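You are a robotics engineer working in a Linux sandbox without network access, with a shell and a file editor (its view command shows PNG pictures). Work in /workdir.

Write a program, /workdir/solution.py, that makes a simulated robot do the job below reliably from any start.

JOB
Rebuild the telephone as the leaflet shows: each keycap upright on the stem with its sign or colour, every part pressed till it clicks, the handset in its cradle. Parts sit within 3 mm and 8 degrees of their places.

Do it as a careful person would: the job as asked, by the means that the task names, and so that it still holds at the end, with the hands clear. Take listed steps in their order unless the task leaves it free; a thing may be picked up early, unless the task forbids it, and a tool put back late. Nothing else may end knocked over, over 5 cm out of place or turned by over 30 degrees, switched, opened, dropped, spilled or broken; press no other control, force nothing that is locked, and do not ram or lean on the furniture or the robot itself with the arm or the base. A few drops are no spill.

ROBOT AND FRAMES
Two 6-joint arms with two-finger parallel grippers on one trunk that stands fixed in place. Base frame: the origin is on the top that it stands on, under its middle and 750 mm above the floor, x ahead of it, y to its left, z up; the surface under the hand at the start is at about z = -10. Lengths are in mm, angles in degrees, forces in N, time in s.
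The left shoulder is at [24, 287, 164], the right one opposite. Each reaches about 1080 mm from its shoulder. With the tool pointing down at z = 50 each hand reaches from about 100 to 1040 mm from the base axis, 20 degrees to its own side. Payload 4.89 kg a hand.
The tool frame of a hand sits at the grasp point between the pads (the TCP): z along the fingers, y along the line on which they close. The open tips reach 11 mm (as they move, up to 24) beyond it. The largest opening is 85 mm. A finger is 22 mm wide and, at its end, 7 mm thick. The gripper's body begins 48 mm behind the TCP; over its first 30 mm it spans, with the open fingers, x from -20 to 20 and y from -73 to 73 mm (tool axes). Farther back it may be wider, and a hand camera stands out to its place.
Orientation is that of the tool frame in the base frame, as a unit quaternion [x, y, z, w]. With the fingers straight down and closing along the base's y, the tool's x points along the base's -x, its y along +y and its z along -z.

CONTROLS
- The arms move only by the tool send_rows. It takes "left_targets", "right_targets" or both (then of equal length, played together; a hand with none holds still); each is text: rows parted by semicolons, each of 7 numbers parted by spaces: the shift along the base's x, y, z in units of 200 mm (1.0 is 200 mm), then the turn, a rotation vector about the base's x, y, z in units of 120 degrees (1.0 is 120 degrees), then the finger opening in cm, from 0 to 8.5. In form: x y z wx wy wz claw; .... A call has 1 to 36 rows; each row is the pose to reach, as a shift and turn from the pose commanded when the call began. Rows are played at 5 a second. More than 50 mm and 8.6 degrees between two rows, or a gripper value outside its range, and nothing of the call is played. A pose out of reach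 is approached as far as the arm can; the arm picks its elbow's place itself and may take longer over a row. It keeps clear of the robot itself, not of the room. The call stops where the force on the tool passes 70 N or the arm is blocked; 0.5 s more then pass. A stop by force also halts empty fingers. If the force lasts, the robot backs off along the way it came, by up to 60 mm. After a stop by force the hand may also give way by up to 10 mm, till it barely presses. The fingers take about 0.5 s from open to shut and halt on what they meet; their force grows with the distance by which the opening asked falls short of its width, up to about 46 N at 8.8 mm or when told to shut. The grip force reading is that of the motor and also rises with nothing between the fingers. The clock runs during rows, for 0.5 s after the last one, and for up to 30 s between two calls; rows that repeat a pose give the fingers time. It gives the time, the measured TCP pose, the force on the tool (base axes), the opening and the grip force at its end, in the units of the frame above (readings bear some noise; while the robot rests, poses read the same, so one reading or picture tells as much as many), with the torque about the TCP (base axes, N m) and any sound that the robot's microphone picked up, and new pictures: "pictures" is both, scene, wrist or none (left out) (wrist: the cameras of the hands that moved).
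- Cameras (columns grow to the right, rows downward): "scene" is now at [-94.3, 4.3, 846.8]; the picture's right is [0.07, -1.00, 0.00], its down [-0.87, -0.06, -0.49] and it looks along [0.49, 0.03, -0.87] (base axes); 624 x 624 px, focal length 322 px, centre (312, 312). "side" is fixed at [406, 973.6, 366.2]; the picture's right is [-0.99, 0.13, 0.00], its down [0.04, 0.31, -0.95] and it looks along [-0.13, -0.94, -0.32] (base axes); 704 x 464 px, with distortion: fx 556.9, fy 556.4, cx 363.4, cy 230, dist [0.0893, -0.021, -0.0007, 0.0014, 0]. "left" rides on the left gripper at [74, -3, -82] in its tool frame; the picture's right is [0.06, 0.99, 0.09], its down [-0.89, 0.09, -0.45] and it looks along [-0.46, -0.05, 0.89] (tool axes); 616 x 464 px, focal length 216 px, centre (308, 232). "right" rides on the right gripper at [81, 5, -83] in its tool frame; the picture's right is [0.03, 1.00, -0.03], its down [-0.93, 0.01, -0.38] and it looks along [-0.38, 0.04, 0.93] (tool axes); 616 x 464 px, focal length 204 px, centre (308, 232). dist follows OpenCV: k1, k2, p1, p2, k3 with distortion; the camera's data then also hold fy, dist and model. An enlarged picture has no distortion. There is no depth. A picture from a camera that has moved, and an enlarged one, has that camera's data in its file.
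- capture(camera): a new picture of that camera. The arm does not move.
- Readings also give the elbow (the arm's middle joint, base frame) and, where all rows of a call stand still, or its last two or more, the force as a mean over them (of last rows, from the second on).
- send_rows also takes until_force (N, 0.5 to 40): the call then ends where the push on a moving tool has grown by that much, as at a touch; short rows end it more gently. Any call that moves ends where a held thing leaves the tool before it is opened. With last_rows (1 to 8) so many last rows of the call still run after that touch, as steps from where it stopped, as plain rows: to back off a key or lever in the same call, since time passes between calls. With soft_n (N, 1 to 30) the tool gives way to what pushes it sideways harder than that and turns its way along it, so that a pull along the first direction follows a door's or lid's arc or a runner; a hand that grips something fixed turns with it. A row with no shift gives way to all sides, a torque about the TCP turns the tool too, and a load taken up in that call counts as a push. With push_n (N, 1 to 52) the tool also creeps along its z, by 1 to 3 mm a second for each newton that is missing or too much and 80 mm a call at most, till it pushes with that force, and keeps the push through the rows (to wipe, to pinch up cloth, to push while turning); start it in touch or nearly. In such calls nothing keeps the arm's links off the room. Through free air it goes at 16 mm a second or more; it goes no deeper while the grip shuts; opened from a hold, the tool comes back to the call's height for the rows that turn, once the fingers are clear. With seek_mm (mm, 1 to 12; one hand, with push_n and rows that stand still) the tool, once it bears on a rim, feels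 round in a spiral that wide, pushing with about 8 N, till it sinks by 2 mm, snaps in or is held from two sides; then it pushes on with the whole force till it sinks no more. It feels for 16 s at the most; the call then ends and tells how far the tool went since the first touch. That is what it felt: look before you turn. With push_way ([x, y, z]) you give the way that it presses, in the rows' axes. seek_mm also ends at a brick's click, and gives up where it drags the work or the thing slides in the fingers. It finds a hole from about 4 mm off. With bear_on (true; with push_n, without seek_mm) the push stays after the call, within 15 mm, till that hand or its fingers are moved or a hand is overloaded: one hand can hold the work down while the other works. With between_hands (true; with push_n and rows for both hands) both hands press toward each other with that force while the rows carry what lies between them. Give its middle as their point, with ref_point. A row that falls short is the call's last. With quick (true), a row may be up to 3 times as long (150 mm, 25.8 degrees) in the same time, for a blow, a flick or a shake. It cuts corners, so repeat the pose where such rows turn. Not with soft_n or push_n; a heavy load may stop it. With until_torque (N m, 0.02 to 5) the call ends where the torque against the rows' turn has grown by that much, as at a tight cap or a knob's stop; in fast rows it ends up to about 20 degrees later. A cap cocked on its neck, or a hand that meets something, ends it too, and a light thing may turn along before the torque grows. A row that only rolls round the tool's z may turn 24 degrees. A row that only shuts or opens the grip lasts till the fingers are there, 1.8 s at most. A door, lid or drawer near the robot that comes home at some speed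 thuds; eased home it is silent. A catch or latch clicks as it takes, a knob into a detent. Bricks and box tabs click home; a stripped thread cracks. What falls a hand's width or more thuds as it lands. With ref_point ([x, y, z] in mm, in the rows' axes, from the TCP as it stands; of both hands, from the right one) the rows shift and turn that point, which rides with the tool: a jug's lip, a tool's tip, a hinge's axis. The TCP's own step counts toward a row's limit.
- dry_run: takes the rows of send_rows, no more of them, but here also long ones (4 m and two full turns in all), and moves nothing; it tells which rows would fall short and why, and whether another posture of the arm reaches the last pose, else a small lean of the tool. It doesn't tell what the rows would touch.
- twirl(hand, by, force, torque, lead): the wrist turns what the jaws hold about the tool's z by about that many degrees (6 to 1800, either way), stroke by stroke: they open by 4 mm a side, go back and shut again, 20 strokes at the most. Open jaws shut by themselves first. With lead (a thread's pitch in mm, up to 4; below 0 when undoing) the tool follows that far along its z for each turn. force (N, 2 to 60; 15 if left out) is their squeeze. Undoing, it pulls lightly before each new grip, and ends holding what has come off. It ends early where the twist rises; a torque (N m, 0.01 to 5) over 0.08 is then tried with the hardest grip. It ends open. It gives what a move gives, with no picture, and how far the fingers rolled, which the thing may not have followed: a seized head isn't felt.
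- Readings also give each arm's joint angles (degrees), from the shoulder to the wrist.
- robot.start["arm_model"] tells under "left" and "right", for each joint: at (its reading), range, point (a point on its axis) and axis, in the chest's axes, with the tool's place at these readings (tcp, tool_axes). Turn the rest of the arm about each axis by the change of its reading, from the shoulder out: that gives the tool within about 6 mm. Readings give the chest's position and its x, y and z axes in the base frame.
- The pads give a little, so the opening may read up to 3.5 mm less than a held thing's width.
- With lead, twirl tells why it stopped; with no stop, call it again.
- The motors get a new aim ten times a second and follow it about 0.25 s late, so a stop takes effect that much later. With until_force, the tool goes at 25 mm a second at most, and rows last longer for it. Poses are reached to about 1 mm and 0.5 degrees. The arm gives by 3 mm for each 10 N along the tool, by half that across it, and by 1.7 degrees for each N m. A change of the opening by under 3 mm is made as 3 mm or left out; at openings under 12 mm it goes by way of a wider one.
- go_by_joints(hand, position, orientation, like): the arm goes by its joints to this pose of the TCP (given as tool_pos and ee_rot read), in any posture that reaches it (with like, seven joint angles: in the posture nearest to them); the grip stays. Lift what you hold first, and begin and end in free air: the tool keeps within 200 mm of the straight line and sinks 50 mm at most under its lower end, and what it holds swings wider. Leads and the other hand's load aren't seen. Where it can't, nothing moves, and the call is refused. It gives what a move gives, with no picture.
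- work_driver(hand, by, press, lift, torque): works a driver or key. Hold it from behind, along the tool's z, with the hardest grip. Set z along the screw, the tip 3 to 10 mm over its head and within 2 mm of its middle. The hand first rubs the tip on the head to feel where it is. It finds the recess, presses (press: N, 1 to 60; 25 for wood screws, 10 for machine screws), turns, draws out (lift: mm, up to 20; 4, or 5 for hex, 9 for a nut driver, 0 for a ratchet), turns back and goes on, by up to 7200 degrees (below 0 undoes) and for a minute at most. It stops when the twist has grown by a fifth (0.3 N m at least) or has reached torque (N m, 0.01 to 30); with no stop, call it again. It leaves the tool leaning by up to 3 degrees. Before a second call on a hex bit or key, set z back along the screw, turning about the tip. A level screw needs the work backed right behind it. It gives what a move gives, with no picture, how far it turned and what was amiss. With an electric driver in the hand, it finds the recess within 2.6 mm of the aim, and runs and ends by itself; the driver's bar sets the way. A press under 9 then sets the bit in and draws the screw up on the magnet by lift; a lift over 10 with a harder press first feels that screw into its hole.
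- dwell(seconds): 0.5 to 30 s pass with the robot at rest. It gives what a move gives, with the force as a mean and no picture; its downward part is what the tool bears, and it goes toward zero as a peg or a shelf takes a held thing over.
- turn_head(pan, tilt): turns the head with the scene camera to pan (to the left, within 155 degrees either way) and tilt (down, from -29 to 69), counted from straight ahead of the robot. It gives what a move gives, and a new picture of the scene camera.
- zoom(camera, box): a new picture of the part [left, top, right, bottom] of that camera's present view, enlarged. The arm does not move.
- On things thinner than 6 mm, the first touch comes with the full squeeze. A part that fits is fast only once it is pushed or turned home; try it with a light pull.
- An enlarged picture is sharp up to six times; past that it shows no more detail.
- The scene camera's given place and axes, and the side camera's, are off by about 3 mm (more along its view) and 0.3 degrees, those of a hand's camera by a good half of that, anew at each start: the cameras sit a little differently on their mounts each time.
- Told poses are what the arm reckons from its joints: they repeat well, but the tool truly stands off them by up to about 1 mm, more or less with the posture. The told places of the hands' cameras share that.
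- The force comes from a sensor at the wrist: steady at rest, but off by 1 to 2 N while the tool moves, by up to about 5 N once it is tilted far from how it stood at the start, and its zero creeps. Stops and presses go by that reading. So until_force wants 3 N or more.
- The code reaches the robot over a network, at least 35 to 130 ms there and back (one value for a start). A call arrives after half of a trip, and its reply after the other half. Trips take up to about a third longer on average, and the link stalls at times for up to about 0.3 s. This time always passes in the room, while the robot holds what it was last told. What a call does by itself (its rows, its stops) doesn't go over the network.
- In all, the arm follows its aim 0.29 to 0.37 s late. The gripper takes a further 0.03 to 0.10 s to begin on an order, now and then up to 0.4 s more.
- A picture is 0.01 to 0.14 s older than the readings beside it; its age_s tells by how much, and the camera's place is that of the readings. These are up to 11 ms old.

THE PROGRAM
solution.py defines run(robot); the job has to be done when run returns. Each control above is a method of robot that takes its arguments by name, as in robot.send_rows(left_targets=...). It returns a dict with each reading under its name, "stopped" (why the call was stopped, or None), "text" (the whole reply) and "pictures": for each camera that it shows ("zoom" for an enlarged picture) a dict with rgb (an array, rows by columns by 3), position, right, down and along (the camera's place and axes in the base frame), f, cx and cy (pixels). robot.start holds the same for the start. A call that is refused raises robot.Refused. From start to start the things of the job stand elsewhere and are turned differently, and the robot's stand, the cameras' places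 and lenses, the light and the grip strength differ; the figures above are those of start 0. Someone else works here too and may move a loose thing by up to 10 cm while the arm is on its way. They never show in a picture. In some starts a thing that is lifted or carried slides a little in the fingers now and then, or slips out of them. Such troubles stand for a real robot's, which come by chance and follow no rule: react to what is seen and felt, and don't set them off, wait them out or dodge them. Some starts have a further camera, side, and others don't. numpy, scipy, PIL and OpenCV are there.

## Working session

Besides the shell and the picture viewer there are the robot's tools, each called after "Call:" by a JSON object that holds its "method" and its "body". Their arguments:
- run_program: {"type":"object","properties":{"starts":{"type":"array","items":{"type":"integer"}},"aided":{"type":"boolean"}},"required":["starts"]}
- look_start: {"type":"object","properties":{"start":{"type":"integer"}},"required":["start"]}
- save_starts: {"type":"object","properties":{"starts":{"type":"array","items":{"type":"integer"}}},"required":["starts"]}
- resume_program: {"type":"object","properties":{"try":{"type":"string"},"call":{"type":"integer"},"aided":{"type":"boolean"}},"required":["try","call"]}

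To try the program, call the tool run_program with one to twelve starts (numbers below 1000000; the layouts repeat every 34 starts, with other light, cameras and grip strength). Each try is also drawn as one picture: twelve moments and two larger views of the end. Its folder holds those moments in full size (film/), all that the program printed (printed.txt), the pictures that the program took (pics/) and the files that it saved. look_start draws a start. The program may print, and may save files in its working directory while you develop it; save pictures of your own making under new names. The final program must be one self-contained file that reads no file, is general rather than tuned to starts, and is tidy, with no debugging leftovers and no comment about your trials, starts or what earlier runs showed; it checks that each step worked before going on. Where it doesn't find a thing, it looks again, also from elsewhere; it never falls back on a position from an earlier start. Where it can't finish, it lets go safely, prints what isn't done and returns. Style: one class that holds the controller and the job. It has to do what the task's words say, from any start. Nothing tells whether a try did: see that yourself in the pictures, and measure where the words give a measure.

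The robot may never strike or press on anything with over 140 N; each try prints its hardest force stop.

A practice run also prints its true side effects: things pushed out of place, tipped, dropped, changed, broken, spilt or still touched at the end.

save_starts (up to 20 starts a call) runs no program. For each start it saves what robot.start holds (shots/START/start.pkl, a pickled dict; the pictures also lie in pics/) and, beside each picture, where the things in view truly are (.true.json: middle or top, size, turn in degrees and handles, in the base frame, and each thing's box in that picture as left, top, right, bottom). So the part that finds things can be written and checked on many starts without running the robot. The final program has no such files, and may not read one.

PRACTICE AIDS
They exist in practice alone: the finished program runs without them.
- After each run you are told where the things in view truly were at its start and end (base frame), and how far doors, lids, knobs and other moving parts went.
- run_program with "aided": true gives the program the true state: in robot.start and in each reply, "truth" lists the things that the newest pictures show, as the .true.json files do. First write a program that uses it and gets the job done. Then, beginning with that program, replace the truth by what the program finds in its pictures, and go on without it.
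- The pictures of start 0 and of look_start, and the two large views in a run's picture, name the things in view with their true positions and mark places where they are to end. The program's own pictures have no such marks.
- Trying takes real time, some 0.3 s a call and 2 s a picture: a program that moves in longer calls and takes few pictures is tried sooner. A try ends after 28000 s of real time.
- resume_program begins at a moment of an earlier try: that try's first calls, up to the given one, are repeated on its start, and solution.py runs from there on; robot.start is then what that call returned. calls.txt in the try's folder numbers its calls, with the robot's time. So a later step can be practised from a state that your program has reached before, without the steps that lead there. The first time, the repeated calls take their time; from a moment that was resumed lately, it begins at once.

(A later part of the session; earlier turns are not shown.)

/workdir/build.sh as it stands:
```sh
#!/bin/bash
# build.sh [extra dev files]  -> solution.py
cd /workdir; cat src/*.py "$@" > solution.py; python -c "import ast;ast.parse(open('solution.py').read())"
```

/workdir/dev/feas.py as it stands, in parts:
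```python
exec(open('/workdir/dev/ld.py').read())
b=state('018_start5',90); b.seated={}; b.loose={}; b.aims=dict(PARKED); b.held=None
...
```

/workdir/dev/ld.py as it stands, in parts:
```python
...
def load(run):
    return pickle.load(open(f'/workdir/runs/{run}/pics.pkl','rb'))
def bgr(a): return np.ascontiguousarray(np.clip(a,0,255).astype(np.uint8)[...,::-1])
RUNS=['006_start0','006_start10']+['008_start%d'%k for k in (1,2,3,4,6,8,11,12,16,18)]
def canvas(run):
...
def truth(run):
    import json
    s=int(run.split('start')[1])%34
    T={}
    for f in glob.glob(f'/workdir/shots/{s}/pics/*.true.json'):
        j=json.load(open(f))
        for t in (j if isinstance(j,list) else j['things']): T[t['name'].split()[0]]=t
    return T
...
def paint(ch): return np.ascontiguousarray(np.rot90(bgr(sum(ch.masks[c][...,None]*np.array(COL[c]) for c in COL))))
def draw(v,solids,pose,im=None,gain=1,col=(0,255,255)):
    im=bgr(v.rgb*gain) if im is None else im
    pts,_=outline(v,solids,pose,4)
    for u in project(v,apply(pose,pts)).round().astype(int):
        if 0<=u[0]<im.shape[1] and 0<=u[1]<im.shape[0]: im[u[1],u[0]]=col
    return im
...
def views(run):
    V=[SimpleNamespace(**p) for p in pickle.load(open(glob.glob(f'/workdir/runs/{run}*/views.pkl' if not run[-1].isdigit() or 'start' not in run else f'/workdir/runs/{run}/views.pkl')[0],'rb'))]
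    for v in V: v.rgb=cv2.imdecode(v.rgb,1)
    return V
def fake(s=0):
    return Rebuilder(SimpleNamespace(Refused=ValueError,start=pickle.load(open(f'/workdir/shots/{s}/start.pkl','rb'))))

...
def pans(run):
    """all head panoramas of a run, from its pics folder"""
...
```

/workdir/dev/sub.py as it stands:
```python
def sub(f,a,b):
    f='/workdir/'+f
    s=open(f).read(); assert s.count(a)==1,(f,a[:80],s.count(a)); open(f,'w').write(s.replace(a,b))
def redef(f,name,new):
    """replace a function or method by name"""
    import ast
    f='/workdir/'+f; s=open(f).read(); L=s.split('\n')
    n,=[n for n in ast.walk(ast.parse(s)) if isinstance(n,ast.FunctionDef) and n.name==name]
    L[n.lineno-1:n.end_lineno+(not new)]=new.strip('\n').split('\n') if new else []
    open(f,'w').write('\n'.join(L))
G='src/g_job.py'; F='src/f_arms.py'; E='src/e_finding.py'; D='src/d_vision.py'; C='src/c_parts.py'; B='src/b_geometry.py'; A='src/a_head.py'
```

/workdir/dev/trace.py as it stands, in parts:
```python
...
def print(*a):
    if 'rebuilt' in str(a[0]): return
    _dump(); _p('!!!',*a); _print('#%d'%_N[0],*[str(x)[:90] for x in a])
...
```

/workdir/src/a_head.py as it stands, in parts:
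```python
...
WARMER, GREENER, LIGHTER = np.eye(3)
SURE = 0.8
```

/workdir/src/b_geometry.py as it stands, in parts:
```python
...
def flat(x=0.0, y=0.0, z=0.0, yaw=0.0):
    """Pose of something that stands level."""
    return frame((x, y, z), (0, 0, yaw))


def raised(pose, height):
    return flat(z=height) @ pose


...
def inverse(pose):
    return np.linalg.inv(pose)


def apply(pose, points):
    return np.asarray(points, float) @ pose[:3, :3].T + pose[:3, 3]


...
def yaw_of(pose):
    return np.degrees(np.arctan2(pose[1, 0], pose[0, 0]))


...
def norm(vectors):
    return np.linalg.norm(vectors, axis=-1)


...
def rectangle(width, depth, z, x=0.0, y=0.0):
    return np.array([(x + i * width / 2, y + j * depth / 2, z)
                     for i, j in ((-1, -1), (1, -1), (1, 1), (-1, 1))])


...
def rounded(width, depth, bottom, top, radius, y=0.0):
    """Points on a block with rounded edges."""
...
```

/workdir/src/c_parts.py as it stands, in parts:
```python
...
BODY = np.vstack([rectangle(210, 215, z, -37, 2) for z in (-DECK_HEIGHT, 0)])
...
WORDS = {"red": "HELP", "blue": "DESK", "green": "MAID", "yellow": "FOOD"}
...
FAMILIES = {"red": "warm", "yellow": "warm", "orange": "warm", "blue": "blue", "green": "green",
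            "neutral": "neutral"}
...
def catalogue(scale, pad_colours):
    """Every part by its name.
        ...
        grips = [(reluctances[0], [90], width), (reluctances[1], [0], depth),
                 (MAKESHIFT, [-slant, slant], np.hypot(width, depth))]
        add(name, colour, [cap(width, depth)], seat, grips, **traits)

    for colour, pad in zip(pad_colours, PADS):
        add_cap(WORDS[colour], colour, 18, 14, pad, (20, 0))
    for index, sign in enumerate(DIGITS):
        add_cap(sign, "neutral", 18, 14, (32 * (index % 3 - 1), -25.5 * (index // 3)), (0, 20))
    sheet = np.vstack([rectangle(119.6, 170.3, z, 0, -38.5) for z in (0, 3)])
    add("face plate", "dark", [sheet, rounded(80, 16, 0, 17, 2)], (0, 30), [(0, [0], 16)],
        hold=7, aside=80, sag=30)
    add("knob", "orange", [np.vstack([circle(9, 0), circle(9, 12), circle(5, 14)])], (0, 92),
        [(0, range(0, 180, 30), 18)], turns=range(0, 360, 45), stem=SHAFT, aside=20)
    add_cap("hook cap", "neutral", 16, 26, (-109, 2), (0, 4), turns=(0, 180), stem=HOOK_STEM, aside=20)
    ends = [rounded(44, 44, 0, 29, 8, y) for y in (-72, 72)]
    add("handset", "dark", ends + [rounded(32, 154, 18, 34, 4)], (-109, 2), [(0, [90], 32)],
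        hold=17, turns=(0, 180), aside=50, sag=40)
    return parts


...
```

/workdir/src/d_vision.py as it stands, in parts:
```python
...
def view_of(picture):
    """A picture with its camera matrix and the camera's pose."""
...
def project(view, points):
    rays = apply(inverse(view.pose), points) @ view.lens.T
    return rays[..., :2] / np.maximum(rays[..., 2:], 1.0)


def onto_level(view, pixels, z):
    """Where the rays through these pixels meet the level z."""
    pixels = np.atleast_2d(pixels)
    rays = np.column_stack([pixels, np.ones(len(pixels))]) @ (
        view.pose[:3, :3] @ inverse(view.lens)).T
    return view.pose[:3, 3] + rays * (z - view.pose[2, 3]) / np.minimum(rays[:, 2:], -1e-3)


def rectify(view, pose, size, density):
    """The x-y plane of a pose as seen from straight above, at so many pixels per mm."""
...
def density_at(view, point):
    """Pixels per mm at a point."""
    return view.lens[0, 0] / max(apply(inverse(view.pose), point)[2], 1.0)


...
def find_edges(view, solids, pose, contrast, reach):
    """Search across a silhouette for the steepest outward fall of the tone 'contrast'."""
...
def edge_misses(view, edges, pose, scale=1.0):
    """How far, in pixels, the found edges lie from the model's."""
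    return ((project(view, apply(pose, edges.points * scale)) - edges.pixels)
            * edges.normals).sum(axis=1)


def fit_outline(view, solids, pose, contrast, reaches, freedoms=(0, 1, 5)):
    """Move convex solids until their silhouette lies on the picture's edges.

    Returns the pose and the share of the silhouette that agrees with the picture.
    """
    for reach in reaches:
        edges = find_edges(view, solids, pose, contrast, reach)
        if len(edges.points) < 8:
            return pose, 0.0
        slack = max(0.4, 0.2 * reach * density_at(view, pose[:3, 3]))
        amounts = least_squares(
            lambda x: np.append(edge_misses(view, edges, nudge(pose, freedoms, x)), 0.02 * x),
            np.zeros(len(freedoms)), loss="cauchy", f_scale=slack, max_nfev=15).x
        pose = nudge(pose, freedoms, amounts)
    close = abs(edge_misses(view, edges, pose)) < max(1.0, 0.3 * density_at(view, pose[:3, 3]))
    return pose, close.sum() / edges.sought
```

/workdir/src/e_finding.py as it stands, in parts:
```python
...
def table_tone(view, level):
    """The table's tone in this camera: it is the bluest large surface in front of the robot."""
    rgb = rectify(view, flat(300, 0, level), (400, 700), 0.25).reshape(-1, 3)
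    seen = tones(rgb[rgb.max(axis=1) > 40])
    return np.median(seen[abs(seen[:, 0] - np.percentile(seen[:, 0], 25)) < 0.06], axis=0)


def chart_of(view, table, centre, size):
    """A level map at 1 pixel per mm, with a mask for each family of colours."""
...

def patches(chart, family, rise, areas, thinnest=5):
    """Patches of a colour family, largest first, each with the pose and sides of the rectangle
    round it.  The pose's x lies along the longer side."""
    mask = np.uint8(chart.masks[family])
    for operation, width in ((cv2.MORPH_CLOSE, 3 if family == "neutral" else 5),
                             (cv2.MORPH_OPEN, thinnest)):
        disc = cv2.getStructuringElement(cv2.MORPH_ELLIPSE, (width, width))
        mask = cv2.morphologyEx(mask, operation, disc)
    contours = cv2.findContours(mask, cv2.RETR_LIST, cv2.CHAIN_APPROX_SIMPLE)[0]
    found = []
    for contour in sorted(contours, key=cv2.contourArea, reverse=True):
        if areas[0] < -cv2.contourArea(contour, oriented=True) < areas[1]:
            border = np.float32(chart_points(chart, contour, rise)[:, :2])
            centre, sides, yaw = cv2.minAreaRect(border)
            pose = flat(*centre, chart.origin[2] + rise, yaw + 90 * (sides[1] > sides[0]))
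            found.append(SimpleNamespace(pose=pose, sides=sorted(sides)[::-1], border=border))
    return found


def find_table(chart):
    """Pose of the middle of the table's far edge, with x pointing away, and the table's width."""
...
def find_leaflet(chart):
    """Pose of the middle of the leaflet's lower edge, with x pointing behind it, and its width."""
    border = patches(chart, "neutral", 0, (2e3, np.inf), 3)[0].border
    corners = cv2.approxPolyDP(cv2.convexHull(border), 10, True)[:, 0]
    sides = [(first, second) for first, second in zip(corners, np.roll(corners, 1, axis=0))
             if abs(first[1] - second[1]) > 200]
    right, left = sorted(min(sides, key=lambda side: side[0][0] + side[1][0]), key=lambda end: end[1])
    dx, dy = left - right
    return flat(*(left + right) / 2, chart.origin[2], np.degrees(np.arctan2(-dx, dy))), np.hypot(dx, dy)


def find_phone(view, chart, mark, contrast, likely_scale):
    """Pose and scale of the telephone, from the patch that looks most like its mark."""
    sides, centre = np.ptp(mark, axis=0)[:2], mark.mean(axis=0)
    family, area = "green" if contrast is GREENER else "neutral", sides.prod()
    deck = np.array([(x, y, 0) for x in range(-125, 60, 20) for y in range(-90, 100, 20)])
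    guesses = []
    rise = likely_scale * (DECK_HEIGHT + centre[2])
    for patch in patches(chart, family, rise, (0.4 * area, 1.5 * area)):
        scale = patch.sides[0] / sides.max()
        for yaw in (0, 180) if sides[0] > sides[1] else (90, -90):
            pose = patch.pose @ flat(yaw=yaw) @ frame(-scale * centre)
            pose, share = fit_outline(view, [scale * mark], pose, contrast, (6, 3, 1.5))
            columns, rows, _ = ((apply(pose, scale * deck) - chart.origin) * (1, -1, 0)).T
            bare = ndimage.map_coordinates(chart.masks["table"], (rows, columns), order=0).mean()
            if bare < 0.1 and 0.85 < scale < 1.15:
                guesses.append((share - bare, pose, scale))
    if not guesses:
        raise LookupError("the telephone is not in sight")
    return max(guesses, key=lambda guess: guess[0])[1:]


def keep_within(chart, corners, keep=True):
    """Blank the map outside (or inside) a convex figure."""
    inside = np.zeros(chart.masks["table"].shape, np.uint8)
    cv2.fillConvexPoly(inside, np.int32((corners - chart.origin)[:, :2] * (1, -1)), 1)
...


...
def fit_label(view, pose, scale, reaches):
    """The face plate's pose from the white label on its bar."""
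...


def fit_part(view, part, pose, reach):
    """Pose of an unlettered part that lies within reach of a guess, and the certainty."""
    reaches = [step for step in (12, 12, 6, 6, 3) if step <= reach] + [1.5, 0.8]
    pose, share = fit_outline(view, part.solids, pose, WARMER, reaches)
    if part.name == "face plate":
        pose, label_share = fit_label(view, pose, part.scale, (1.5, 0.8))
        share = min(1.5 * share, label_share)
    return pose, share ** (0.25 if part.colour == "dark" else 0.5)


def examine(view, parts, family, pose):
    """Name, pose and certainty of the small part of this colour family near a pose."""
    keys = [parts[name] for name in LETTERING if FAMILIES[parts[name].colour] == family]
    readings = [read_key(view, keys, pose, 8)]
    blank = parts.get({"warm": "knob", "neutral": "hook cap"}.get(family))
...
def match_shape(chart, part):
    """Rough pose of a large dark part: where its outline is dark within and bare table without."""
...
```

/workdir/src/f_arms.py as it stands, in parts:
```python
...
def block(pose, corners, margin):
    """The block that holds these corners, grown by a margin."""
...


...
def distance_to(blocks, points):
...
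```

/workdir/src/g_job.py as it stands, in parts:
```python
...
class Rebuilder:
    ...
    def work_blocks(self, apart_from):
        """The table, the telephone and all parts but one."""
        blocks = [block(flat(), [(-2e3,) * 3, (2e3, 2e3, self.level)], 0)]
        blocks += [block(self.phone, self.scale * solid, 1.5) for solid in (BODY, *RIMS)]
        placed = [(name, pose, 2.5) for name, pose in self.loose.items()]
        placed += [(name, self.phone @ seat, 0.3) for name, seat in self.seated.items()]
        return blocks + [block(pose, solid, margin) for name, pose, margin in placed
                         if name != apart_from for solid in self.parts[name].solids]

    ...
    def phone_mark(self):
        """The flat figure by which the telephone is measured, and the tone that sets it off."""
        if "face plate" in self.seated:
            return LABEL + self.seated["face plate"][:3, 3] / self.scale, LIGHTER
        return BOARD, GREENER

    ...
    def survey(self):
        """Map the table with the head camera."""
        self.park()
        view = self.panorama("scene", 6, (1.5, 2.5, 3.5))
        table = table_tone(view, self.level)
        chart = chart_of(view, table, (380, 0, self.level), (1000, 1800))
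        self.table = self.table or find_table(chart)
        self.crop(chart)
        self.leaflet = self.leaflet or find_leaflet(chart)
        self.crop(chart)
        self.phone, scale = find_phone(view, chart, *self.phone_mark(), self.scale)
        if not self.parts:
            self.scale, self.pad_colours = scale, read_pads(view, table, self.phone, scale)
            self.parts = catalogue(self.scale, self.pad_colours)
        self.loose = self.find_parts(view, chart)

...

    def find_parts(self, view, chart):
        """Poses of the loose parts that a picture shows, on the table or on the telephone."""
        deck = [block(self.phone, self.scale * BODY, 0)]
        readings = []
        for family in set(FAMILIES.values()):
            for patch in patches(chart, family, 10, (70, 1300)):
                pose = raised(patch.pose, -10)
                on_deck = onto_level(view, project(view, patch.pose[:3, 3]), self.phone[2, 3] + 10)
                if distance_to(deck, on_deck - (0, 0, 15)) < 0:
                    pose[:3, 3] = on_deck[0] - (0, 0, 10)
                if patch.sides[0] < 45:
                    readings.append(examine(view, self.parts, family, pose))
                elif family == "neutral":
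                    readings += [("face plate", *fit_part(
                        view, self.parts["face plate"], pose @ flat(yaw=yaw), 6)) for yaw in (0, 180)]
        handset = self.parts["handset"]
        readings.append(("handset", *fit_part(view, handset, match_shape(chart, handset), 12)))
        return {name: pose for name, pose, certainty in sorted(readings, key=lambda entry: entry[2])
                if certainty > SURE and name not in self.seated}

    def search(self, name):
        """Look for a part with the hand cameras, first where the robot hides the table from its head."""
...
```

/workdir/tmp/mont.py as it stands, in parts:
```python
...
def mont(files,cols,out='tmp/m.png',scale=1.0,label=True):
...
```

View /workdir/tmp/m.png

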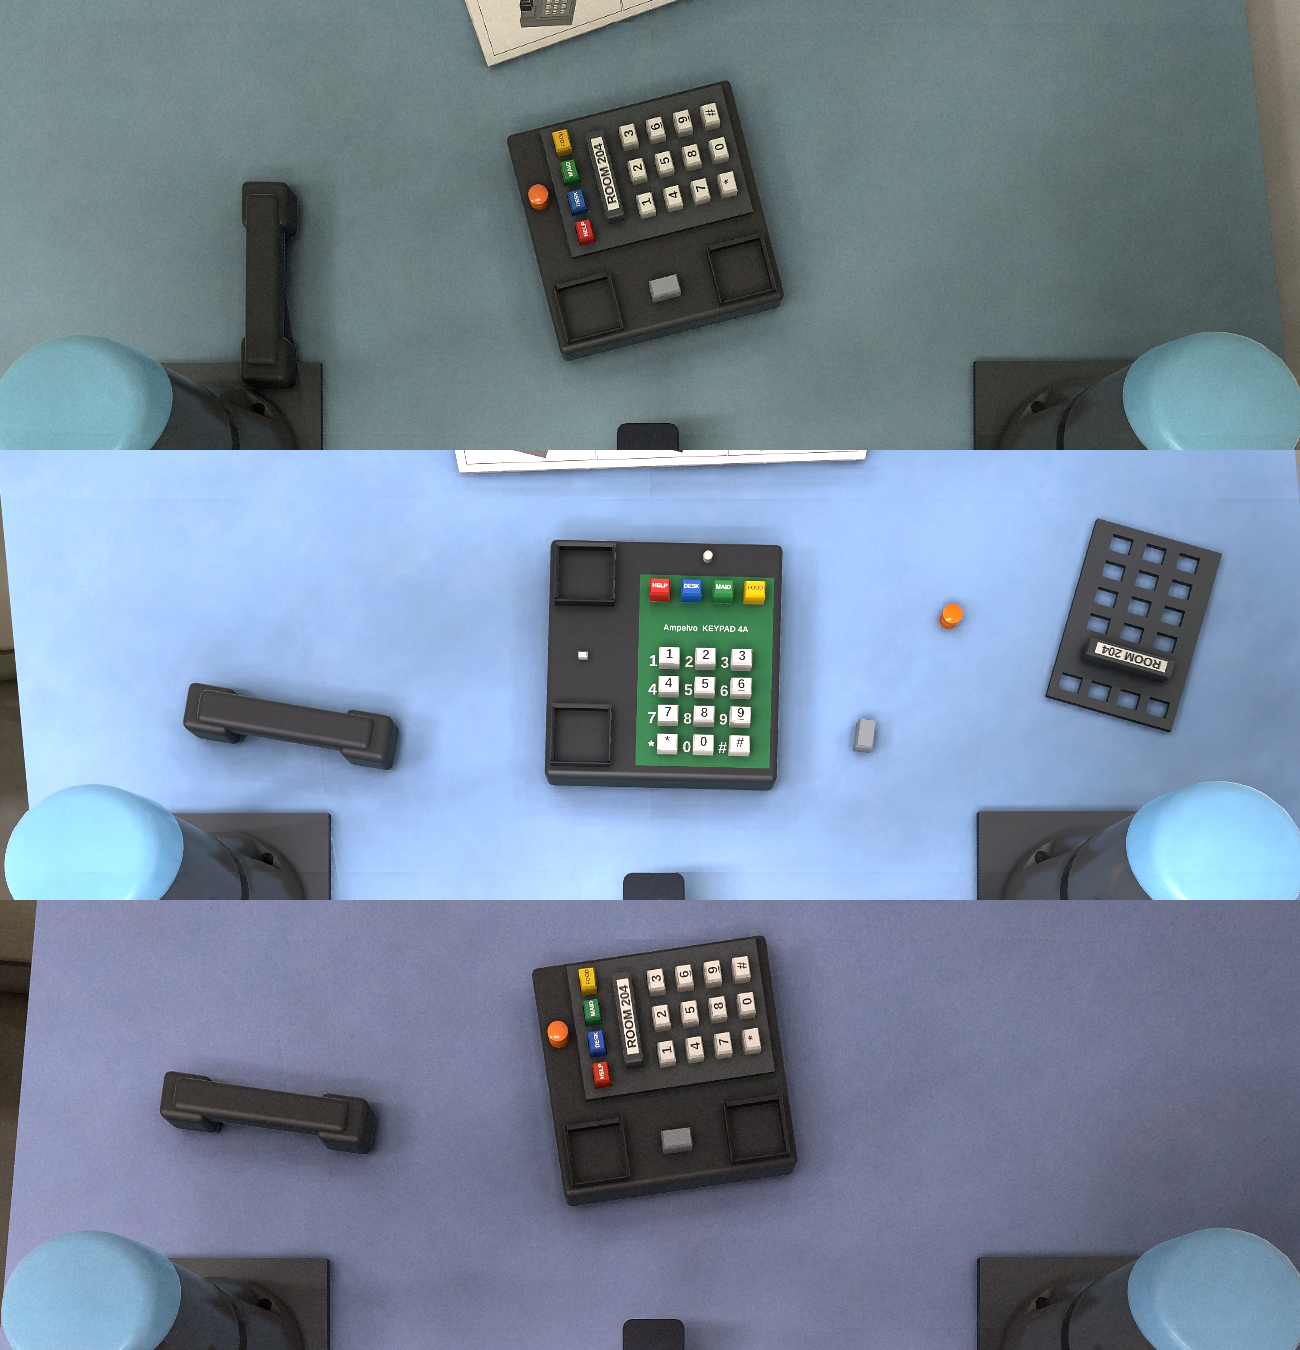

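```bash
cd /workdir && cat > dev/mkpans.py <<'E'
# store head panoramas of runs in tmp/pans/, with level and scale
exec(open('/workdir/dev/ld.py').read())
import os,re
os.makedirs('/workdir/tmp/pans',exist_ok=True)
for a in sys.argv[1:]:
  for d in sorted(glob.glob(f'/workdir/runs/{a}*/log.txt')):
    r=d.split('/')[3]; log=open(d).read()
    m=re.search(r's (\S+) level (\S+)',log)
    for k,p in enumerate(pans(r)[:4]):
        v=p(); v.rgb=cv2.imencode('.png',v.rgb)[1]; v.scale,v.level=map(float,m.groups()) if m else (1,-5)
        pickle.dump(v,open(f'/workdir/tmp/pans/{r}_{k}.pkl','wb'))
E
python dev/mkpans.py 020; cat >> dev/ld.py <<'E'
def pan(name):
    v=pickle.load(open(f'/workdir/tmp/pans/{name}.pkl','rb')); v.rgb=cv2.imdecode(v.rgb,1); return v
def pannames(pat='*'): return [f.split('/')[-1][:-4] for f in sorted(glob.glob(f'/workdir/tmp/pans/{pat}.pkl'))]
E
python - <<'E'
exec(open('/workdir/dev/ld.py').read())
for r in RUNS:
    try: d=canvas(r)
    except Exception as e: print(r,e); continue
    v=view_of(d); T=truth(r); v.scale=T['telephone']['size'][0]/215 if T['telephone']['size'][0]>T['telephone']['size'][1] else T['telephone']['size'][1]/215; v.level=T['telephone']['foot_top_z'][0]
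    v.rgb=cv2.imencode('.png',v.rgb)[1]; pickle.dump(v,open(f'/workdir/tmp/pans/{r}_0.pkl','wb'))
for n in pannames('*_0')+['020_start7_1','020_start8_1']:
    v=pan(n); parts=catalogue(v.scale,list(WORDS)); t=table_tone(v,v.level); ch=chart_of(v,t,(380,0,v.level),(1000,1800))
    e,w=find_table(ch); keep_within(ch, apply(e, rectangle(850, w - 10, 0, -430)))
    h=parts['handset']; p=match_shape(ch,h); T=truth(n[:-2]).get('washed')
    o=[n,'%.2f'%v.scale,T and norm(p[:2,3]-T['centre'][:2]).round()]
    for c in (WARMER,WARMER-0.5*LIGHTER,WARMER-LIGHTER,-LIGHTER):
        q,s=fit_outline(v,h.solids,p,c,(12,12,6,6,3,1.5,.8)); o+=['%.2f'%s]
    o+=['|']
    for pa in patches(ch,'neutral',10,(70,1300)):
        if pa.sides[0]>45:
          for c in (WARMER,WARMER-0.5*LIGHTER,WARMER-LIGHTER,-LIGHTER):
            R=[]
            for yaw in (0,180):
                q,s=fit_outline(v,parts['face plate'].solids,raised(pa.pose,-10)@flat(yaw=yaw),c,(6,6,3,1.5,.8)); R.append((s,fit_label(v,q,v.scale,(1.5,.8))[1]))
            if max(R)[0]>.3: o+=['%.2f/%.2f'%max(R)]
    print(*o)
E
```

```text
006_start0_0 1.00 12.0 0.50 0.53 0.58 0.60 | 0.51/1.00 1.00/1.00 1.00/1.00 1.00/1.00
006_start10_0 1.03 6.0 0.63 0.33 0.34 0.33 | 0.92/1.00 0.54/1.00 0.51/1.00 0.51/1.00
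008_start11_0 0.98 5.0 0.62 0.66 0.66 0.67 |
008_start12_0 1.01 7.0 0.44 0.49 0.51 0.50 | 0.51/1.00 1.00/1.00 1.00/1.00 1.00/1.00
008_start16_0 0.96 11.0 0.42 0.45 0.60 0.62 | 0.51/1.00 1.00/1.00 1.00/1.00 1.00/1.00
008_start18_0 1.02 6.0 0.67 0.33 0.31 0.30 | 0.65/1.00 0.51/1.00 0.51/1.00 0.50/1.00
008_start1_0 0.94 3.0 0.60 0.58 0.58 0.58 | 0.75/1.00 0.51/1.00 0.51/1.00 0.50/1.00
008_start2_0 0.93 4.0 0.47 0.43 0.40 0.39 | 0.77/1.00 1.00/1.00 1.00/1.00 1.00/1.00
008_start3_0 0.95 8.0 0.61 0.43 0.44 0.43 | 0.69/0.88 1.00/1.00 0.99/1.00 0.82/1.00
008_start4_0 1.04 5.0 0.31 0.56 0.59 0.57 | 1.00/1.00 0.51/1.00 0.51/1.00 0.51/1.00
008_start6_0 0.93 7.0 0.43 0.54 0.55 0.53 | 0.50/0.85 1.00/1.00 1.00/1.00 1.00/1.00
008_start8_0 1.07 7.0 0.44 0.62 0.62 0.61 | 0.75/1.00 0.51/1.00 0.51/1.00 0.47/1.00
020_start3_0 0.95 8.0 0.55 0.47 0.47 0.47 | 0.65/0.88 1.00/1.00 1.00/1.00 0.99/1.00
020_start4_0 1.03 5.0 0.45 0.37 0.52 0.40 | 0.87/1.00 0.51/1.00 0.51/1.00 0.51/1.00
020_start5_0 0.95 7.0 0.62 0.76 0.76 0.76 | 1.00/1.00 0.51/1.00 0.51/1.00 0.51/1.00
020_start6_0 0.93 6.0 0.42 0.48 0.49 0.48 | 0.50/0.85 1.00/1.00 1.00/1.00 1.00/1.00
020_start7_0 1.07 9.0 0.49 0.74 0.75 0.74 |
020_start8_0 1.07 7.0 0.38 0.70 0.68 0.68 | 0.75/1.00 0.51/1.00 0.51/1.00 0.48/1.00
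020_start7_1 1.07 9.0 0.55 0.75 0.74 0.73 |
020_start8_1 1.07 7.0 0.38 0.65 0.68 0.68 | 0.84/1.00 0.51/1.00 0.51/1.00 0.51/1.00
```

```bash
cd /workdir && python - <<'E'
exec(open('/workdir/dev/ld.py').read())
ims=[]
for n,c in (('020_start7_1',(330,-480)),('008_start11_0',(300,-300)),('008_start18_0',(300,-400))):
    v=pan(n); t=table_tone(v,v.level); ch=chart_of(v,t,(*c,v.level),(300,400))
    ims+=[np.ascontiguousarray(np.rot90(bgr(1.3*rectify(v,flat(*c,v.level),(300,400),1)))),paint(ch)]
    print([np.round(p.sides) for p in patches(ch,'neutral',10,(70,1300))])
mont(ims[::2]+ims[1::2],3,scale=1)
E
```

```text
[array([37., 12.]), array([32., 12.])]
[array([22., 20.]), array([25., 16.]), array([24., 16.]), array([33., 11.]), array([31., 11.]), array([22., 16.])]
[array([70., 12.]), array([25., 21.]), array([24., 21.]), array([27., 19.]), array([22., 22.]), array([25., 19.])]
```

View /workdir/tmp/m.png

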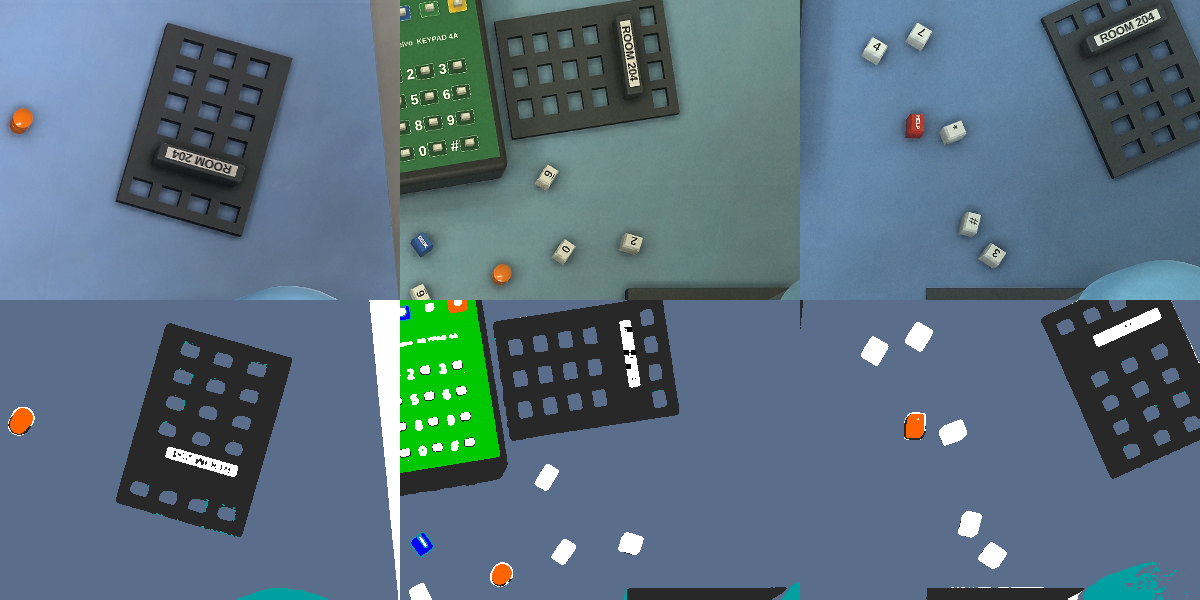

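```bash
cd /workdir && cat > dev/hs.py <<'E'
exec(open('/workdir/dev/ld.py').read())
import re
DARK=WARMER-LIGHTER
def hover(name):
    out=[]
    for f in sorted(glob.glob('/workdir/runs/0[12]*/log.txt')):
        r=f.split('/')[3]
        if int(r[:3])<15: continue
        L=open(f).read()
        ms=re.findall(r'> approach %s\n(?:.*(?:route|park| n=).*\n)*? +pic (\d+) .*\n +fit_outline \((\S+) (\S+) (\S+)\|(\S+)\)'%name,L)
        if ms: V=views(r)
        for m in ms: v=V[int(m[0])]; v.guess=flat(*map(float,m[1:])); v.run=r; out.append(v)
    return out
E
python - <<'E'
exec(open('/workdir/dev/hs.py').read())
H=hover('handset'); pickle.dump(H,open('tmp/hover_handset.pkl','wb')); ims=[]
for v in H:
    h=catalogue(v.scale,list(WORDS))['handset']; o=[]
    for c in (WARMER,DARK):
        q,s=fit_outline(v,h.solids,v.guess,c,(6,3,1.5)); o+=[q[:2,3],'%.1f %.2f'%(yaw_of(q),s)]
    print(v.run,*o,v.truth.get('washed',{}).get('centre'),v.truth.get('washed',{}).get('yaw'))
    w=SimpleNamespace(rgb=cv2.resize(v.rgb,None,fx=2,fy=2,interpolation=cv2.INTER_CUBIC),lens=np.array([[2,0,.5],[0,2,.5],[0,0,1]])@v.lens,pose=v.pose)
    ims.append(draw(w,h.solids,q,gain=1.7)[40:760,500:770])
mont(ims[:10],5,scale=1)
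E
```

```text
015_start2 [264.96 584.81] 135.1 0.54 [264.35 584.54] 135.0 0.60 [264.0, 585.0, 12.0] 135.0
015_start3 [233.82 432.35] 114.2 0.66 [232.68 433.  ] 114.3 0.53 [233.0, 432.0, 12.0] -65.0
015_start3 [443.32 180.75] 90.5 0.81 [442.76 180.75] 90.0 0.46 [442.0, 181.0, 12.0] -90.0
017_start0 [453.82 410.05] 2.5 0.75 [453.15 410.38] 2.5 0.54 None None
018_start1 [462.83 353.85] 12.9 0.72 [462.47 354.48] 12.8 0.56 [463.0, 354.0, 9.0] 13.0
020_start3 [233.75 432.24] 114.2 0.59 [232.63 432.84] 114.4 0.53 [233.0, 432.0, 12.0] -65.0
020_start3 [331.83 180.65] 90.3 0.73 [332.8  180.62] 90.2 0.54 [332.0, 181.0, 12.0] -90.0
020_start3 [380.58 180.07] 90.4 0.74 [380.34 180.66] 90.3 0.64 [380.0, 180.0, 12.0] -90.0
020_start3 [406.15 242.65] 88.3 0.60 [405.18 243.23] 88.5 0.61 [405.0, 243.0, 12.0] -92.0
020_start4 [231.21 368.98] 89.0 0.37 [231.75 369.74] 89.1 0.50 [231.0, 369.0, 13.0] -91.0
020_start4 [230.96 368.87] 89.1 0.36 [231.52 369.68] 89.1 0.52 [231.0, 369.0, 13.0] -91.0
020_start5 [421.89 349.49] 170.1 0.59 [422.01 350.15] 169.7 0.63 [421.0, 350.0, 11.0] -10.0
020_start6 [257.04 310.87] 108.0 0.64 [256.06 311.45] 108.1 0.62 [257.0, 311.0, 13.0] -72.0
020_start6 [351.68 120.78] 89.6 0.61 [350.73 120.92] 90.1 0.60 [351.0, 120.0, 13.0] -90.0
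020_start6 [350.99 120.23] 90.5 0.66 [350.35 120.76] 90.7 0.63 [350.0, 120.0, 13.0] 90.0
020_start7 [241.39 354.69] 170.6 0.71 [241.28 355.16] 170.3 0.61 [241.0, 355.0, 12.0] -10.0
020_start8 [298.23 376.04] 172.5 0.60 [298.6  376.63] 171.9 0.61 [299.0, 376.0, 11.0] 172.0
```

View /workdir/tmp/m.png

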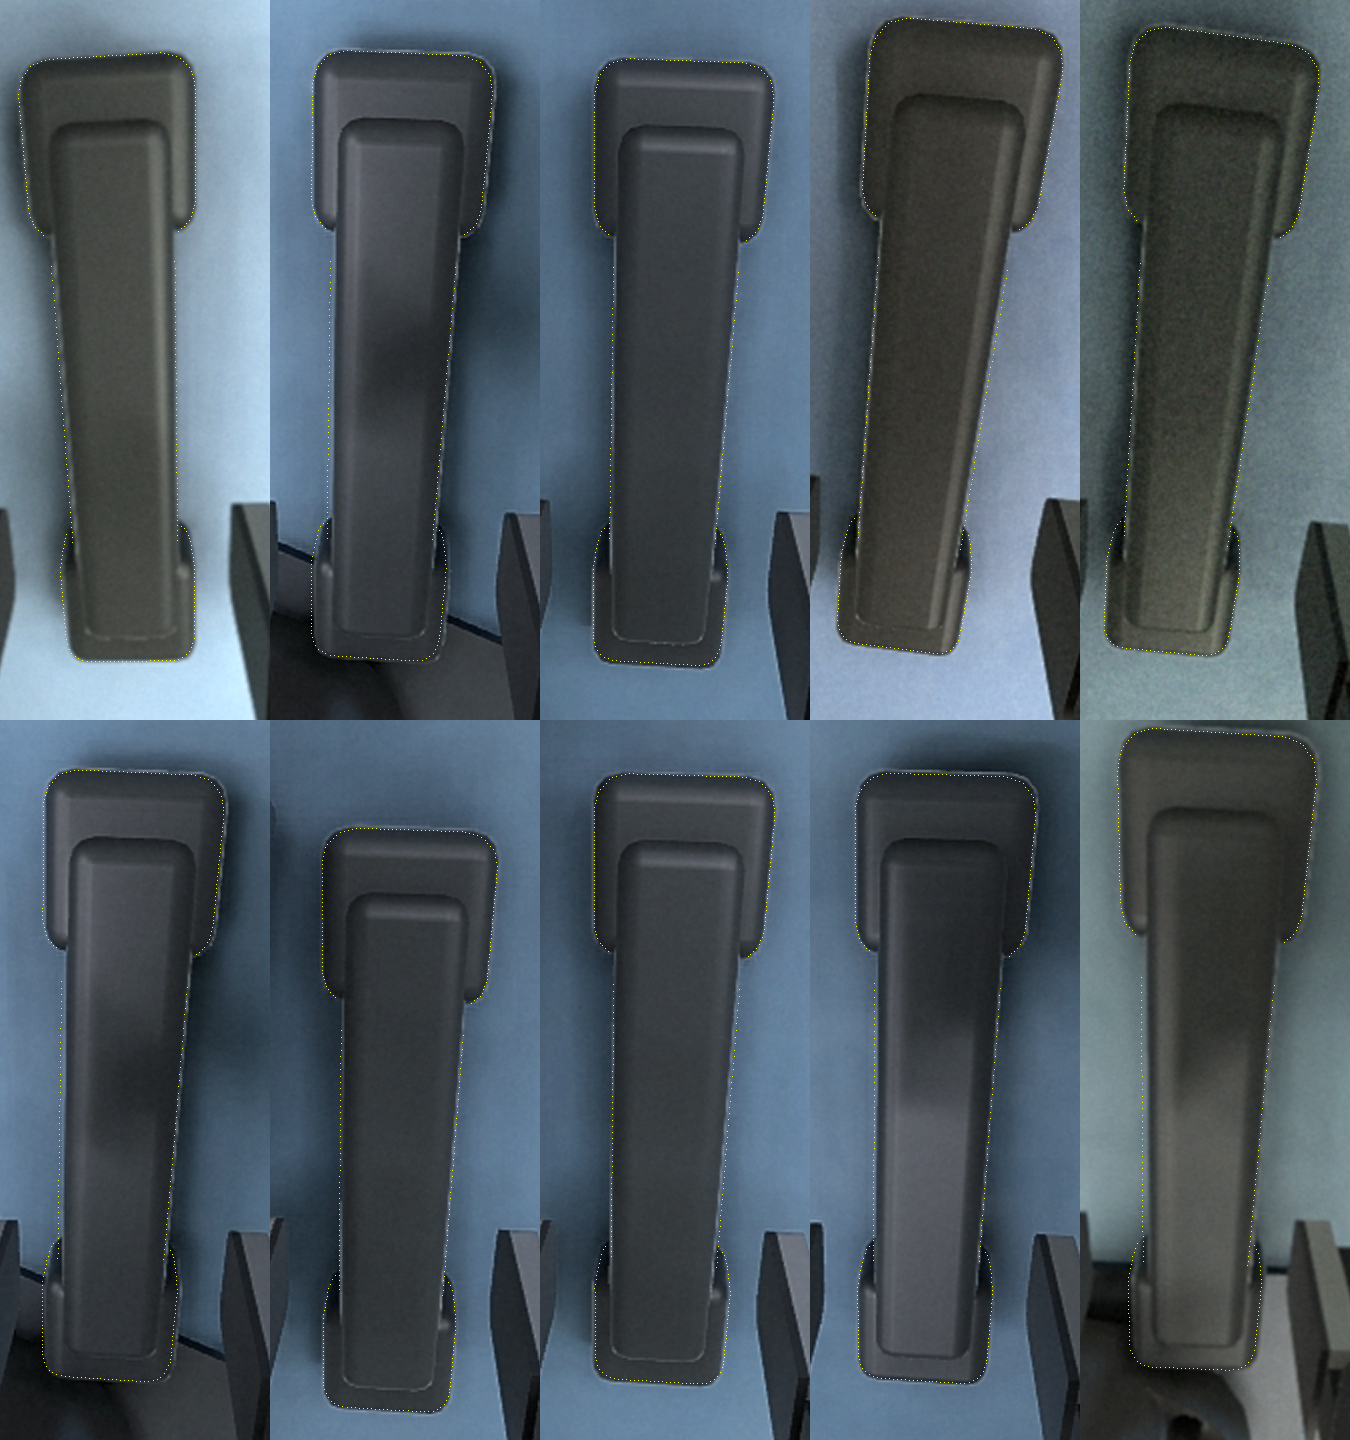

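```bash
cd /workdir && python - <<'E'
exec(open('/workdir/dev/hs.py').read())
H=pickle.load(open('tmp/hover_handset.pkl','rb'))[:17:2]
for n in pannames('020*_0'):
    v=pan(n); T=truth(n[:-2])['washed']; v.guess=flat(*T['centre'][:2],v.level,T['yaw']); H.append(v)
def model(x): return [rounded(x[0],x[0],0,x[1],x[2],y) for y in(-x[3],x[3])]+[rounded(x[4],154,x[5],x[6],x[7])]
x=np.array([44,29,8,72,32,18,34,6.])
for v in H: v.guess=fit_outline(v,[v.scale*s for s in model(x)],v.guess,DARK,(12,6,3,3))[0]
def score(x,show=False):
    S=[]
    for v in H:
        so=[v.scale*s for s in model(x)]; q,s=fit_outline(v,so,v.guess,DARK,(2,)); e=find_edges(v,so,q,DARK,2)
        r=edge_misses(v,e,q)/density_at(v,q[:3,3]); S.append(np.mean(np.minimum(abs(r),1)))
    if show: print(np.round(S,2))
    return np.mean(S)
best=score(x,1)
for step in (1,1,.5):
    for i in range(8):
        for d in (step,-step):
            y=x.copy(); y[i]+=d
            if y[7]*2>y[6]-y[5]: continue
            s=score(y)
            if s<best: best,x=s,y; break
    print(x,best)
score(x,1)
E
```

```text
[0.51 0.49 0.51 0.46 0.45 0.5  0.49 0.45 0.52 0.51 0.4  0.39 0.49 0.38 0.44]
[44. 30.  8. 72. 31. 19. 33.  7.] 0.3015823288989686
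[43. 30.  7. 72. 31. 19. 34.  7.] 0.20860022902718628
[43.  30.   7.  72.  30.5 19.  34.5  7. ] 0.17289847431050095
[0.21 0.21 0.13 0.17 0.16 0.19 0.12 0.17 0.16 0.13 0.29 0.1  0.25 0.14 0.16]
```

```bash
cd /workdir && python - <<'E'
exec(open('/workdir/dev/hs.py').read())
H=pickle.load(open('tmp/hover_handset.pkl','rb'))[:17:2]
for n in pannames('020*_0'):
    v=pan(n); T=truth(n[:-2])['washed']; v.guess=flat(*T['centre'][:2],v.level,T['yaw']); H.append(v)
def model(x): return [rounded(x[0],x[0],0,x[1],x[2],y) for y in(-x[3],x[3])]+[rounded(x[4],154,x[5],x[6],x[7])]
x=np.array([43,30,7,72,30.5,19,34.5,7.])
for v in H: v.guess=fit_outline(v,[v.scale*s for s in model(x)],v.guess,DARK,(12,6,3,3))[0]
def score(x,c=DARK):
    S=[];P=[]
    for v in H:
        so=[v.scale*s for s in model(x)]; q,s=fit_outline(v,so,v.guess,c,(3,1.5)); e=find_edges(v,so,q,c,2)
        r=edge_misses(v,e,q)/density_at(v,q[:3,3]); S.append(np.mean(np.minimum(abs(r),1))); P.append(s)
    print(x,np.mean(S).round(3),np.round(P,2))
for x in ([43,30,7,72,30.5,19,34.5,7.],[43,30,7,72,30,18,34,6.],[43,30,7,72,30,18,34,5.],[43,30,7,72,30.5,18,34,7.],[43.4,30,7,72,30.6,19,34,7],[43,30,6,72,30,20,34,5]): score(x)
score([43,30,7,72,30.5,19,34,7.],WARMER)
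score([43,30,7,72,30.5,19,34,7.],WARMER-0.5*LIGHTER)
print(truth('start0')['washed'])
H=hover('face plate')
for n in pannames('020*_0')+pannames('008*_0'):
    v=pan(n); t=table_tone(v,v.level); ch=chart_of(v,t,(380,-300,v.level),(500,900)); v.run=n
    for pa in patches(ch,'neutral',10,(70,1300)):
        if 80>pa.sides[0]>55:
            q,s=max([fit_outline(v,catalogue(v.scale,list(WORDS))['face plate'].solids,raised(pa.pose,-10)@flat(yaw=yaw),DARK,(6,6,3)) for yaw in(0,180)],key=lambda r:r[1])
            if s>.3: v.guess=q; H.append(v)
for v in H:
    o=[]
    for w,d in ((119.6,170.3),(120,171),(120,172)):
        so=[v.scale*np.vstack([rectangle(w,d,z,0,-38.5) for z in(0,3)])]; q,s=fit_outline(v,so,v.guess,DARK,(3,1.5)); o+=['%.2f'%s]
    e=find_edges(v,so,q,DARK,2); P=apply(inverse(q),[onto_level(v,p,v.level+z[2])[0] for p,z in zip(e.pixels,e.points)])/v.scale; M=e.points/v.scale
    l,ls=fit_label(v,q,v.scale,(1.5,.8)); P-=(inverse(q)@l)[:3,3]/v.scale
    print(v.run,*o,np.round([np.median(P[abs(M[:,0]+60)<.01,0]),np.median(P[abs(M[:,0]-60)<.01,0]),np.median(P[abs(M[:,1]+124.5)<.01,1]),np.median(P[abs(M[:,1]-47.5)<.01,1])],1),'%.2f'%ls)
E
```

```text
[43, 30, 7, 72, 30.5, 19, 34.5, 7.0] 0.171 [0.92 1.   0.99 0.99 0.99 0.83 0.99 0.98 0.98 0.88 0.68 0.81 0.84 0.8  0.84]
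[43, 30, 7, 72, 30, 18, 34, 6.0] 0.234 [0.92 0.98 1.   0.99 0.96 0.83 0.99 1.   0.98 0.87 0.58 0.82 0.82 0.79 0.79]
[43, 30, 7, 72, 30, 18, 34, 5.0] 0.249 [0.91 1.   0.98 0.99 0.99 0.83 0.98 0.98 0.98 0.72 0.56 0.81 0.84 0.79 0.8 ]
[43, 30, 7, 72, 30.5, 18, 34, 7.0] 0.205 [0.91 1.   0.99 0.99 0.99 0.83 0.98 0.98 0.98 0.87 0.62 0.81 0.81 0.78 0.79]
[43.4, 30, 7, 72, 30.6, 19, 34, 7] 0.239 [0.77 1.   0.98 1.   0.98 0.84 0.99 0.83 0.94 0.79 0.64 0.78 0.81 0.8  0.86]
[43, 30, 6, 72, 30, 20, 34, 5] 0.295 [0.74 1.   0.9  0.92 0.94 0.8  0.9  0.83 0.87 0.7  0.71 0.66 0.8  0.71 0.75]
[43, 30, 7, 72, 30.5, 19, 34, 7.0] 0.398 [0.7  0.6  0.62 0.59 0.87 0.52 0.81 0.5  0.71 0.56 0.63 0.65 0.46 0.72 0.55]
[43, 30, 7, 72, 30.5, 19, 34, 7.0] 0.205 [0.91 1.   0.98 0.99 0.99 0.83 0.98 1.   0.98 0.88 0.64 0.81 0.84 0.81 0.89]
{'name': 'washed handset', 'centre': [453.0, 411.0, 7.0], 'size': [44.0, 188.0, 34.0], 'yaw': -177.0, 'tilt': 0, 'foot_top_z': [-10.0, 24.0], 'box': [458, 101, 616, 144]}
015_start3 0.55 0.54 0.73 [ -60.2   60.9 -124.7   47.3] 1.00
017_start0 0.38 0.46 0.56 [ -60.5   60.7 -124.8   47. ] 1.00
018_start1 0.55 0.59 0.69 [ -59.9   60.7 -124.7   47.4] 1.00
018_start1 0.62 0.90 0.93 [ -60.    60.6 -124.5   47.1] 1.00
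020_start3 0.53 0.53 0.73 [ -60.1   60.8 -124.6   47.2] 1.00
020_start4 0.76 0.94 0.78 [ -60.3   59.8 -124.1   47. ] 1.00
020_start5 0.59 0.91 0.90 [ -59.9   60.5 -124.4   47.1] 1.00
020_start5 0.57 0.91 0.92 [ -60.    60.5 -124.4   47.2] 1.00
020_start6 0.76 0.93 0.74 [ -60.4   59.9 -124.1   47.2] 1.00
020_start7 0.59 0.73 0.92 [ -60.3   60.3 -124.8   47.1] 1.00
020_start8 0.48 0.48 0.50 [ -60.3   60.  -124.5    nan] 0.00
020_start8 0.69 0.88 0.92 [ -60.5   59.8 -124.4   47.3] 1.00
020_start3_0 1.00 1.00 0.81 [ -59.6   60.3 -123.8   47. ] 1.00
020_start4_0 0.51 0.51 0.51 [ -60.9   60.8 -125.8   47.6] 1.00
020_start5_0 0.51 0.93 0.95 [ -60.1   60.6 -124.4   47.3] 1.00
020_start6_0 1.00 0.86 0.79 [ -60.    59.5 -123.4   46.7] 1.00
020_start8_0 0.51 0.62 0.69 [ -61.3   60.3 -124.7   47. ] 1.00
008_start12_0 1.00 0.92 0.81 [ -60.2   59.8 -123.    47.3] 1.00
008_start16_0 1.00 0.99 0.79 [ -59.6   59.7 -123.9   46.6] 1.00
008_start18_0 0.51 0.51 0.69 [ -60.3   61.1 -124.8   47.5] 1.00
008_start1_0 0.50 0.68 0.69 [ -60.    60.7 -124.2   47.5] 1.00
008_start2_0 1.00 1.00 0.78 [ -59.6   59.9 -123.4   47.2] 1.00
008_start3_0 0.99 1.00 0.85 [ -59.7   60.4 -124.    47.1] 1.00
008_start4_0 0.51 0.51 0.73 [ -60.9   60.5 -125.4   47.4] 1.00
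008_start6_0 1.00 1.00 0.79 [ -60.1   59.6 -123.7   46.8] 1.00
008_start8_0 0.50 0.50 0.69 [ -61.4   60.3 -125.    46.9] 1.00
numpy/_core/fromnumeric.py:3860: RuntimeWarning: Mean of empty slice.
  return _methods._mean(a, axis=axis, dtype=dtype,
numpy/_core/_methods.py:144: RuntimeWarning: invalid value encountered in scalar divide
  ret = ret.dtype.type(ret / rcount)
```

```bash
cd /workdir && python - <<'E'
exec(open('dev/sub.py').read())
sub(C,"rectangle(119.6, 170.3, z, 0, -38.5)","rectangle(120.4, 171.6, z, 0, -38.6)")
sub(C,"rounded(44, 44, 0, 29, 8, y)","rounded(43, 43, 0, 30, 7, y)")
sub(C,"rounded(32, 154, 18, 34, 4)","rounded(30.5, 154, 19, 34.3, 7)")
sub(A,"SURE = 0.8","BLACKER = WARMER - 0.75 * LIGHTER\nSURE = 0.8")
sub(D,"    close = abs(edge_misses(view, edges, pose)) < max(1.0, 0.3 * density_at(view, pose[:3, 3]))\n    return pose, close.sum() / edges.sought",
"    return pose, (abs(edge_misses(view, edges, pose)) < max(1.0, 2 * slack)).sum() / edges.sought")
redef(E,'fit_part','''
def fit_part(view, part, pose, reach):
    """Pose of an unlettered part that lies within reach of a guess, and the certainty."""
    reaches = [step for step in (12, 12, 6, 6, 3, 3) if step <= reach]
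    if part.colour != "dark":
        pose, share = fit_outline(view, part.solids, pose, WARMER, [*reaches, 1.5, 0.8],
                                  (0, 1) if part.name == "knob" else (0, 1, 5))
        return pose, share ** 0.5
    pose, share = fit_outline(view, part.solids, pose, BLACKER, reaches)
    if part.name == "face plate":
        pose, label_share = fit_label(view, pose, part.scale, (3, 1.5, 0.8))
        share = min(1.4 * share, label_share)
    return pose, share ** 0.3
''')
sub(E,"def patches(chart, family, rise, areas, thinnest=5):","def patches(chart, family, rise, areas, thinnest=5, bridged=5):")
sub(E,"""((cv2.MORPH_CLOSE, 3 if family == "neutral" else 5),
                             (cv2.MORPH_OPEN, thinnest)):""","""((cv2.MORPH_CLOSE, bridged), (cv2.MORPH_OPEN, thinnest)):""")
sub(E,"""patches(chart, "neutral", 0, (2e3, np.inf), 3)""","""patches(chart, "neutral", 0, (2e3, np.inf), 3, 3)""")
sub(E,"(0.4 * area, 1.5 * area)):","(0.4 * area, 1.6 * area), bridged=7):")
redef(G,'find_parts','''
    def find_parts(self, view, chart):
        """Poses of the loose parts that a picture shows, on the table or on the telephone."""
        deck = [block(self.phone, self.scale * BODY, 0)]

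        def under(patch):
            on_deck = onto_level(view, project(view, patch.pose[:3, 3]), self.phone[2, 3] + 10)[0]
            top = on_deck if distance_to(deck, on_deck - (0, 0, 15)) < 0 else patch.pose[:3, 3]
            return flat(*top - (0, 0, 10), yaw_of(patch.pose))

        readings = [examine(view, self.parts, family, under(patch)) for family in set(FAMILIES.values())
                    for patch in patches(chart, family, 10, (70, 1300), bridged=3 if family == "neutral" else 5)
                    if patch.sides[0] < 45]
        guesses = [("face plate", under(patch) @ flat(yaw=yaw)) for yaw in (0, 180)
                   for patch in patches(chart, "neutral", 10, (400, 1300), bridged=7) if patch.sides[0] > 50]
        guesses.append(("handset", match_shape(chart, self.parts["handset"])))
        readings += [(name, *fit_part(view, self.parts[name], pose, 12)) for name, pose in guesses]
        return {name: pose for name, pose, certainty in sorted(readings, key=lambda entry: entry[2])
                if certainty > SURE and name not in self.seated}
''')
E
cat > dev/chk.py <<'E'
exec(open('/workdir/dev/ld.py').read())
for n in pannames(sys.argv[1]):
    v=pan(n); b=fake(0); b.park=lambda:0; b.panorama=lambda *a:v
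    try: b.survey()
    except LookupError as e: print(n,e); continue
    print(n,'%.3f/%.3f'%(b.scale,v.scale),''.join(c[0] for c in b.pad_colours),[k for k in b.parts if k not in b.loose])
E
python dev/chk.py '*_0'; ./build.sh dev/trace.py
```

```text
006_start0_0 0.988/1.000 rbgy ['knob']
006_start10_0 1.031/1.028 rbgy ['HELP', '9']
008_start11_0 0.976/0.981 rbgy []
008_start12_0 1.015/1.014 rbgy []
008_start16_0 0.953/0.963 rbgy []
008_start18_0 1.029/1.019 rbgy ['knob']
008_start1_0 0.939/0.940 rbgy []
008_start2_0 0.933/0.935 rbgy ['knob']
008_start3_0 0.947/0.953 rbgy ['knob']
008_start4_0 1.044/1.037 rbgy []
008_start6_0 0.925/0.930 rbgy ['knob']
008_start8_0 1.075/1.065 rbgy ['knob']
020_start3_0 0.950/0.954 rbgy ['knob']
020_start4_0 1.046/1.034 rbgy []
020_start5_0 0.956/0.949 rbgy ['knob']
020_start6_0 0.926/0.932 rbgy ['knob']
020_start7_0 1.075/1.073 rbgy ['knob']
020_start8_0 1.076/1.065 rbgy ['knob']
```

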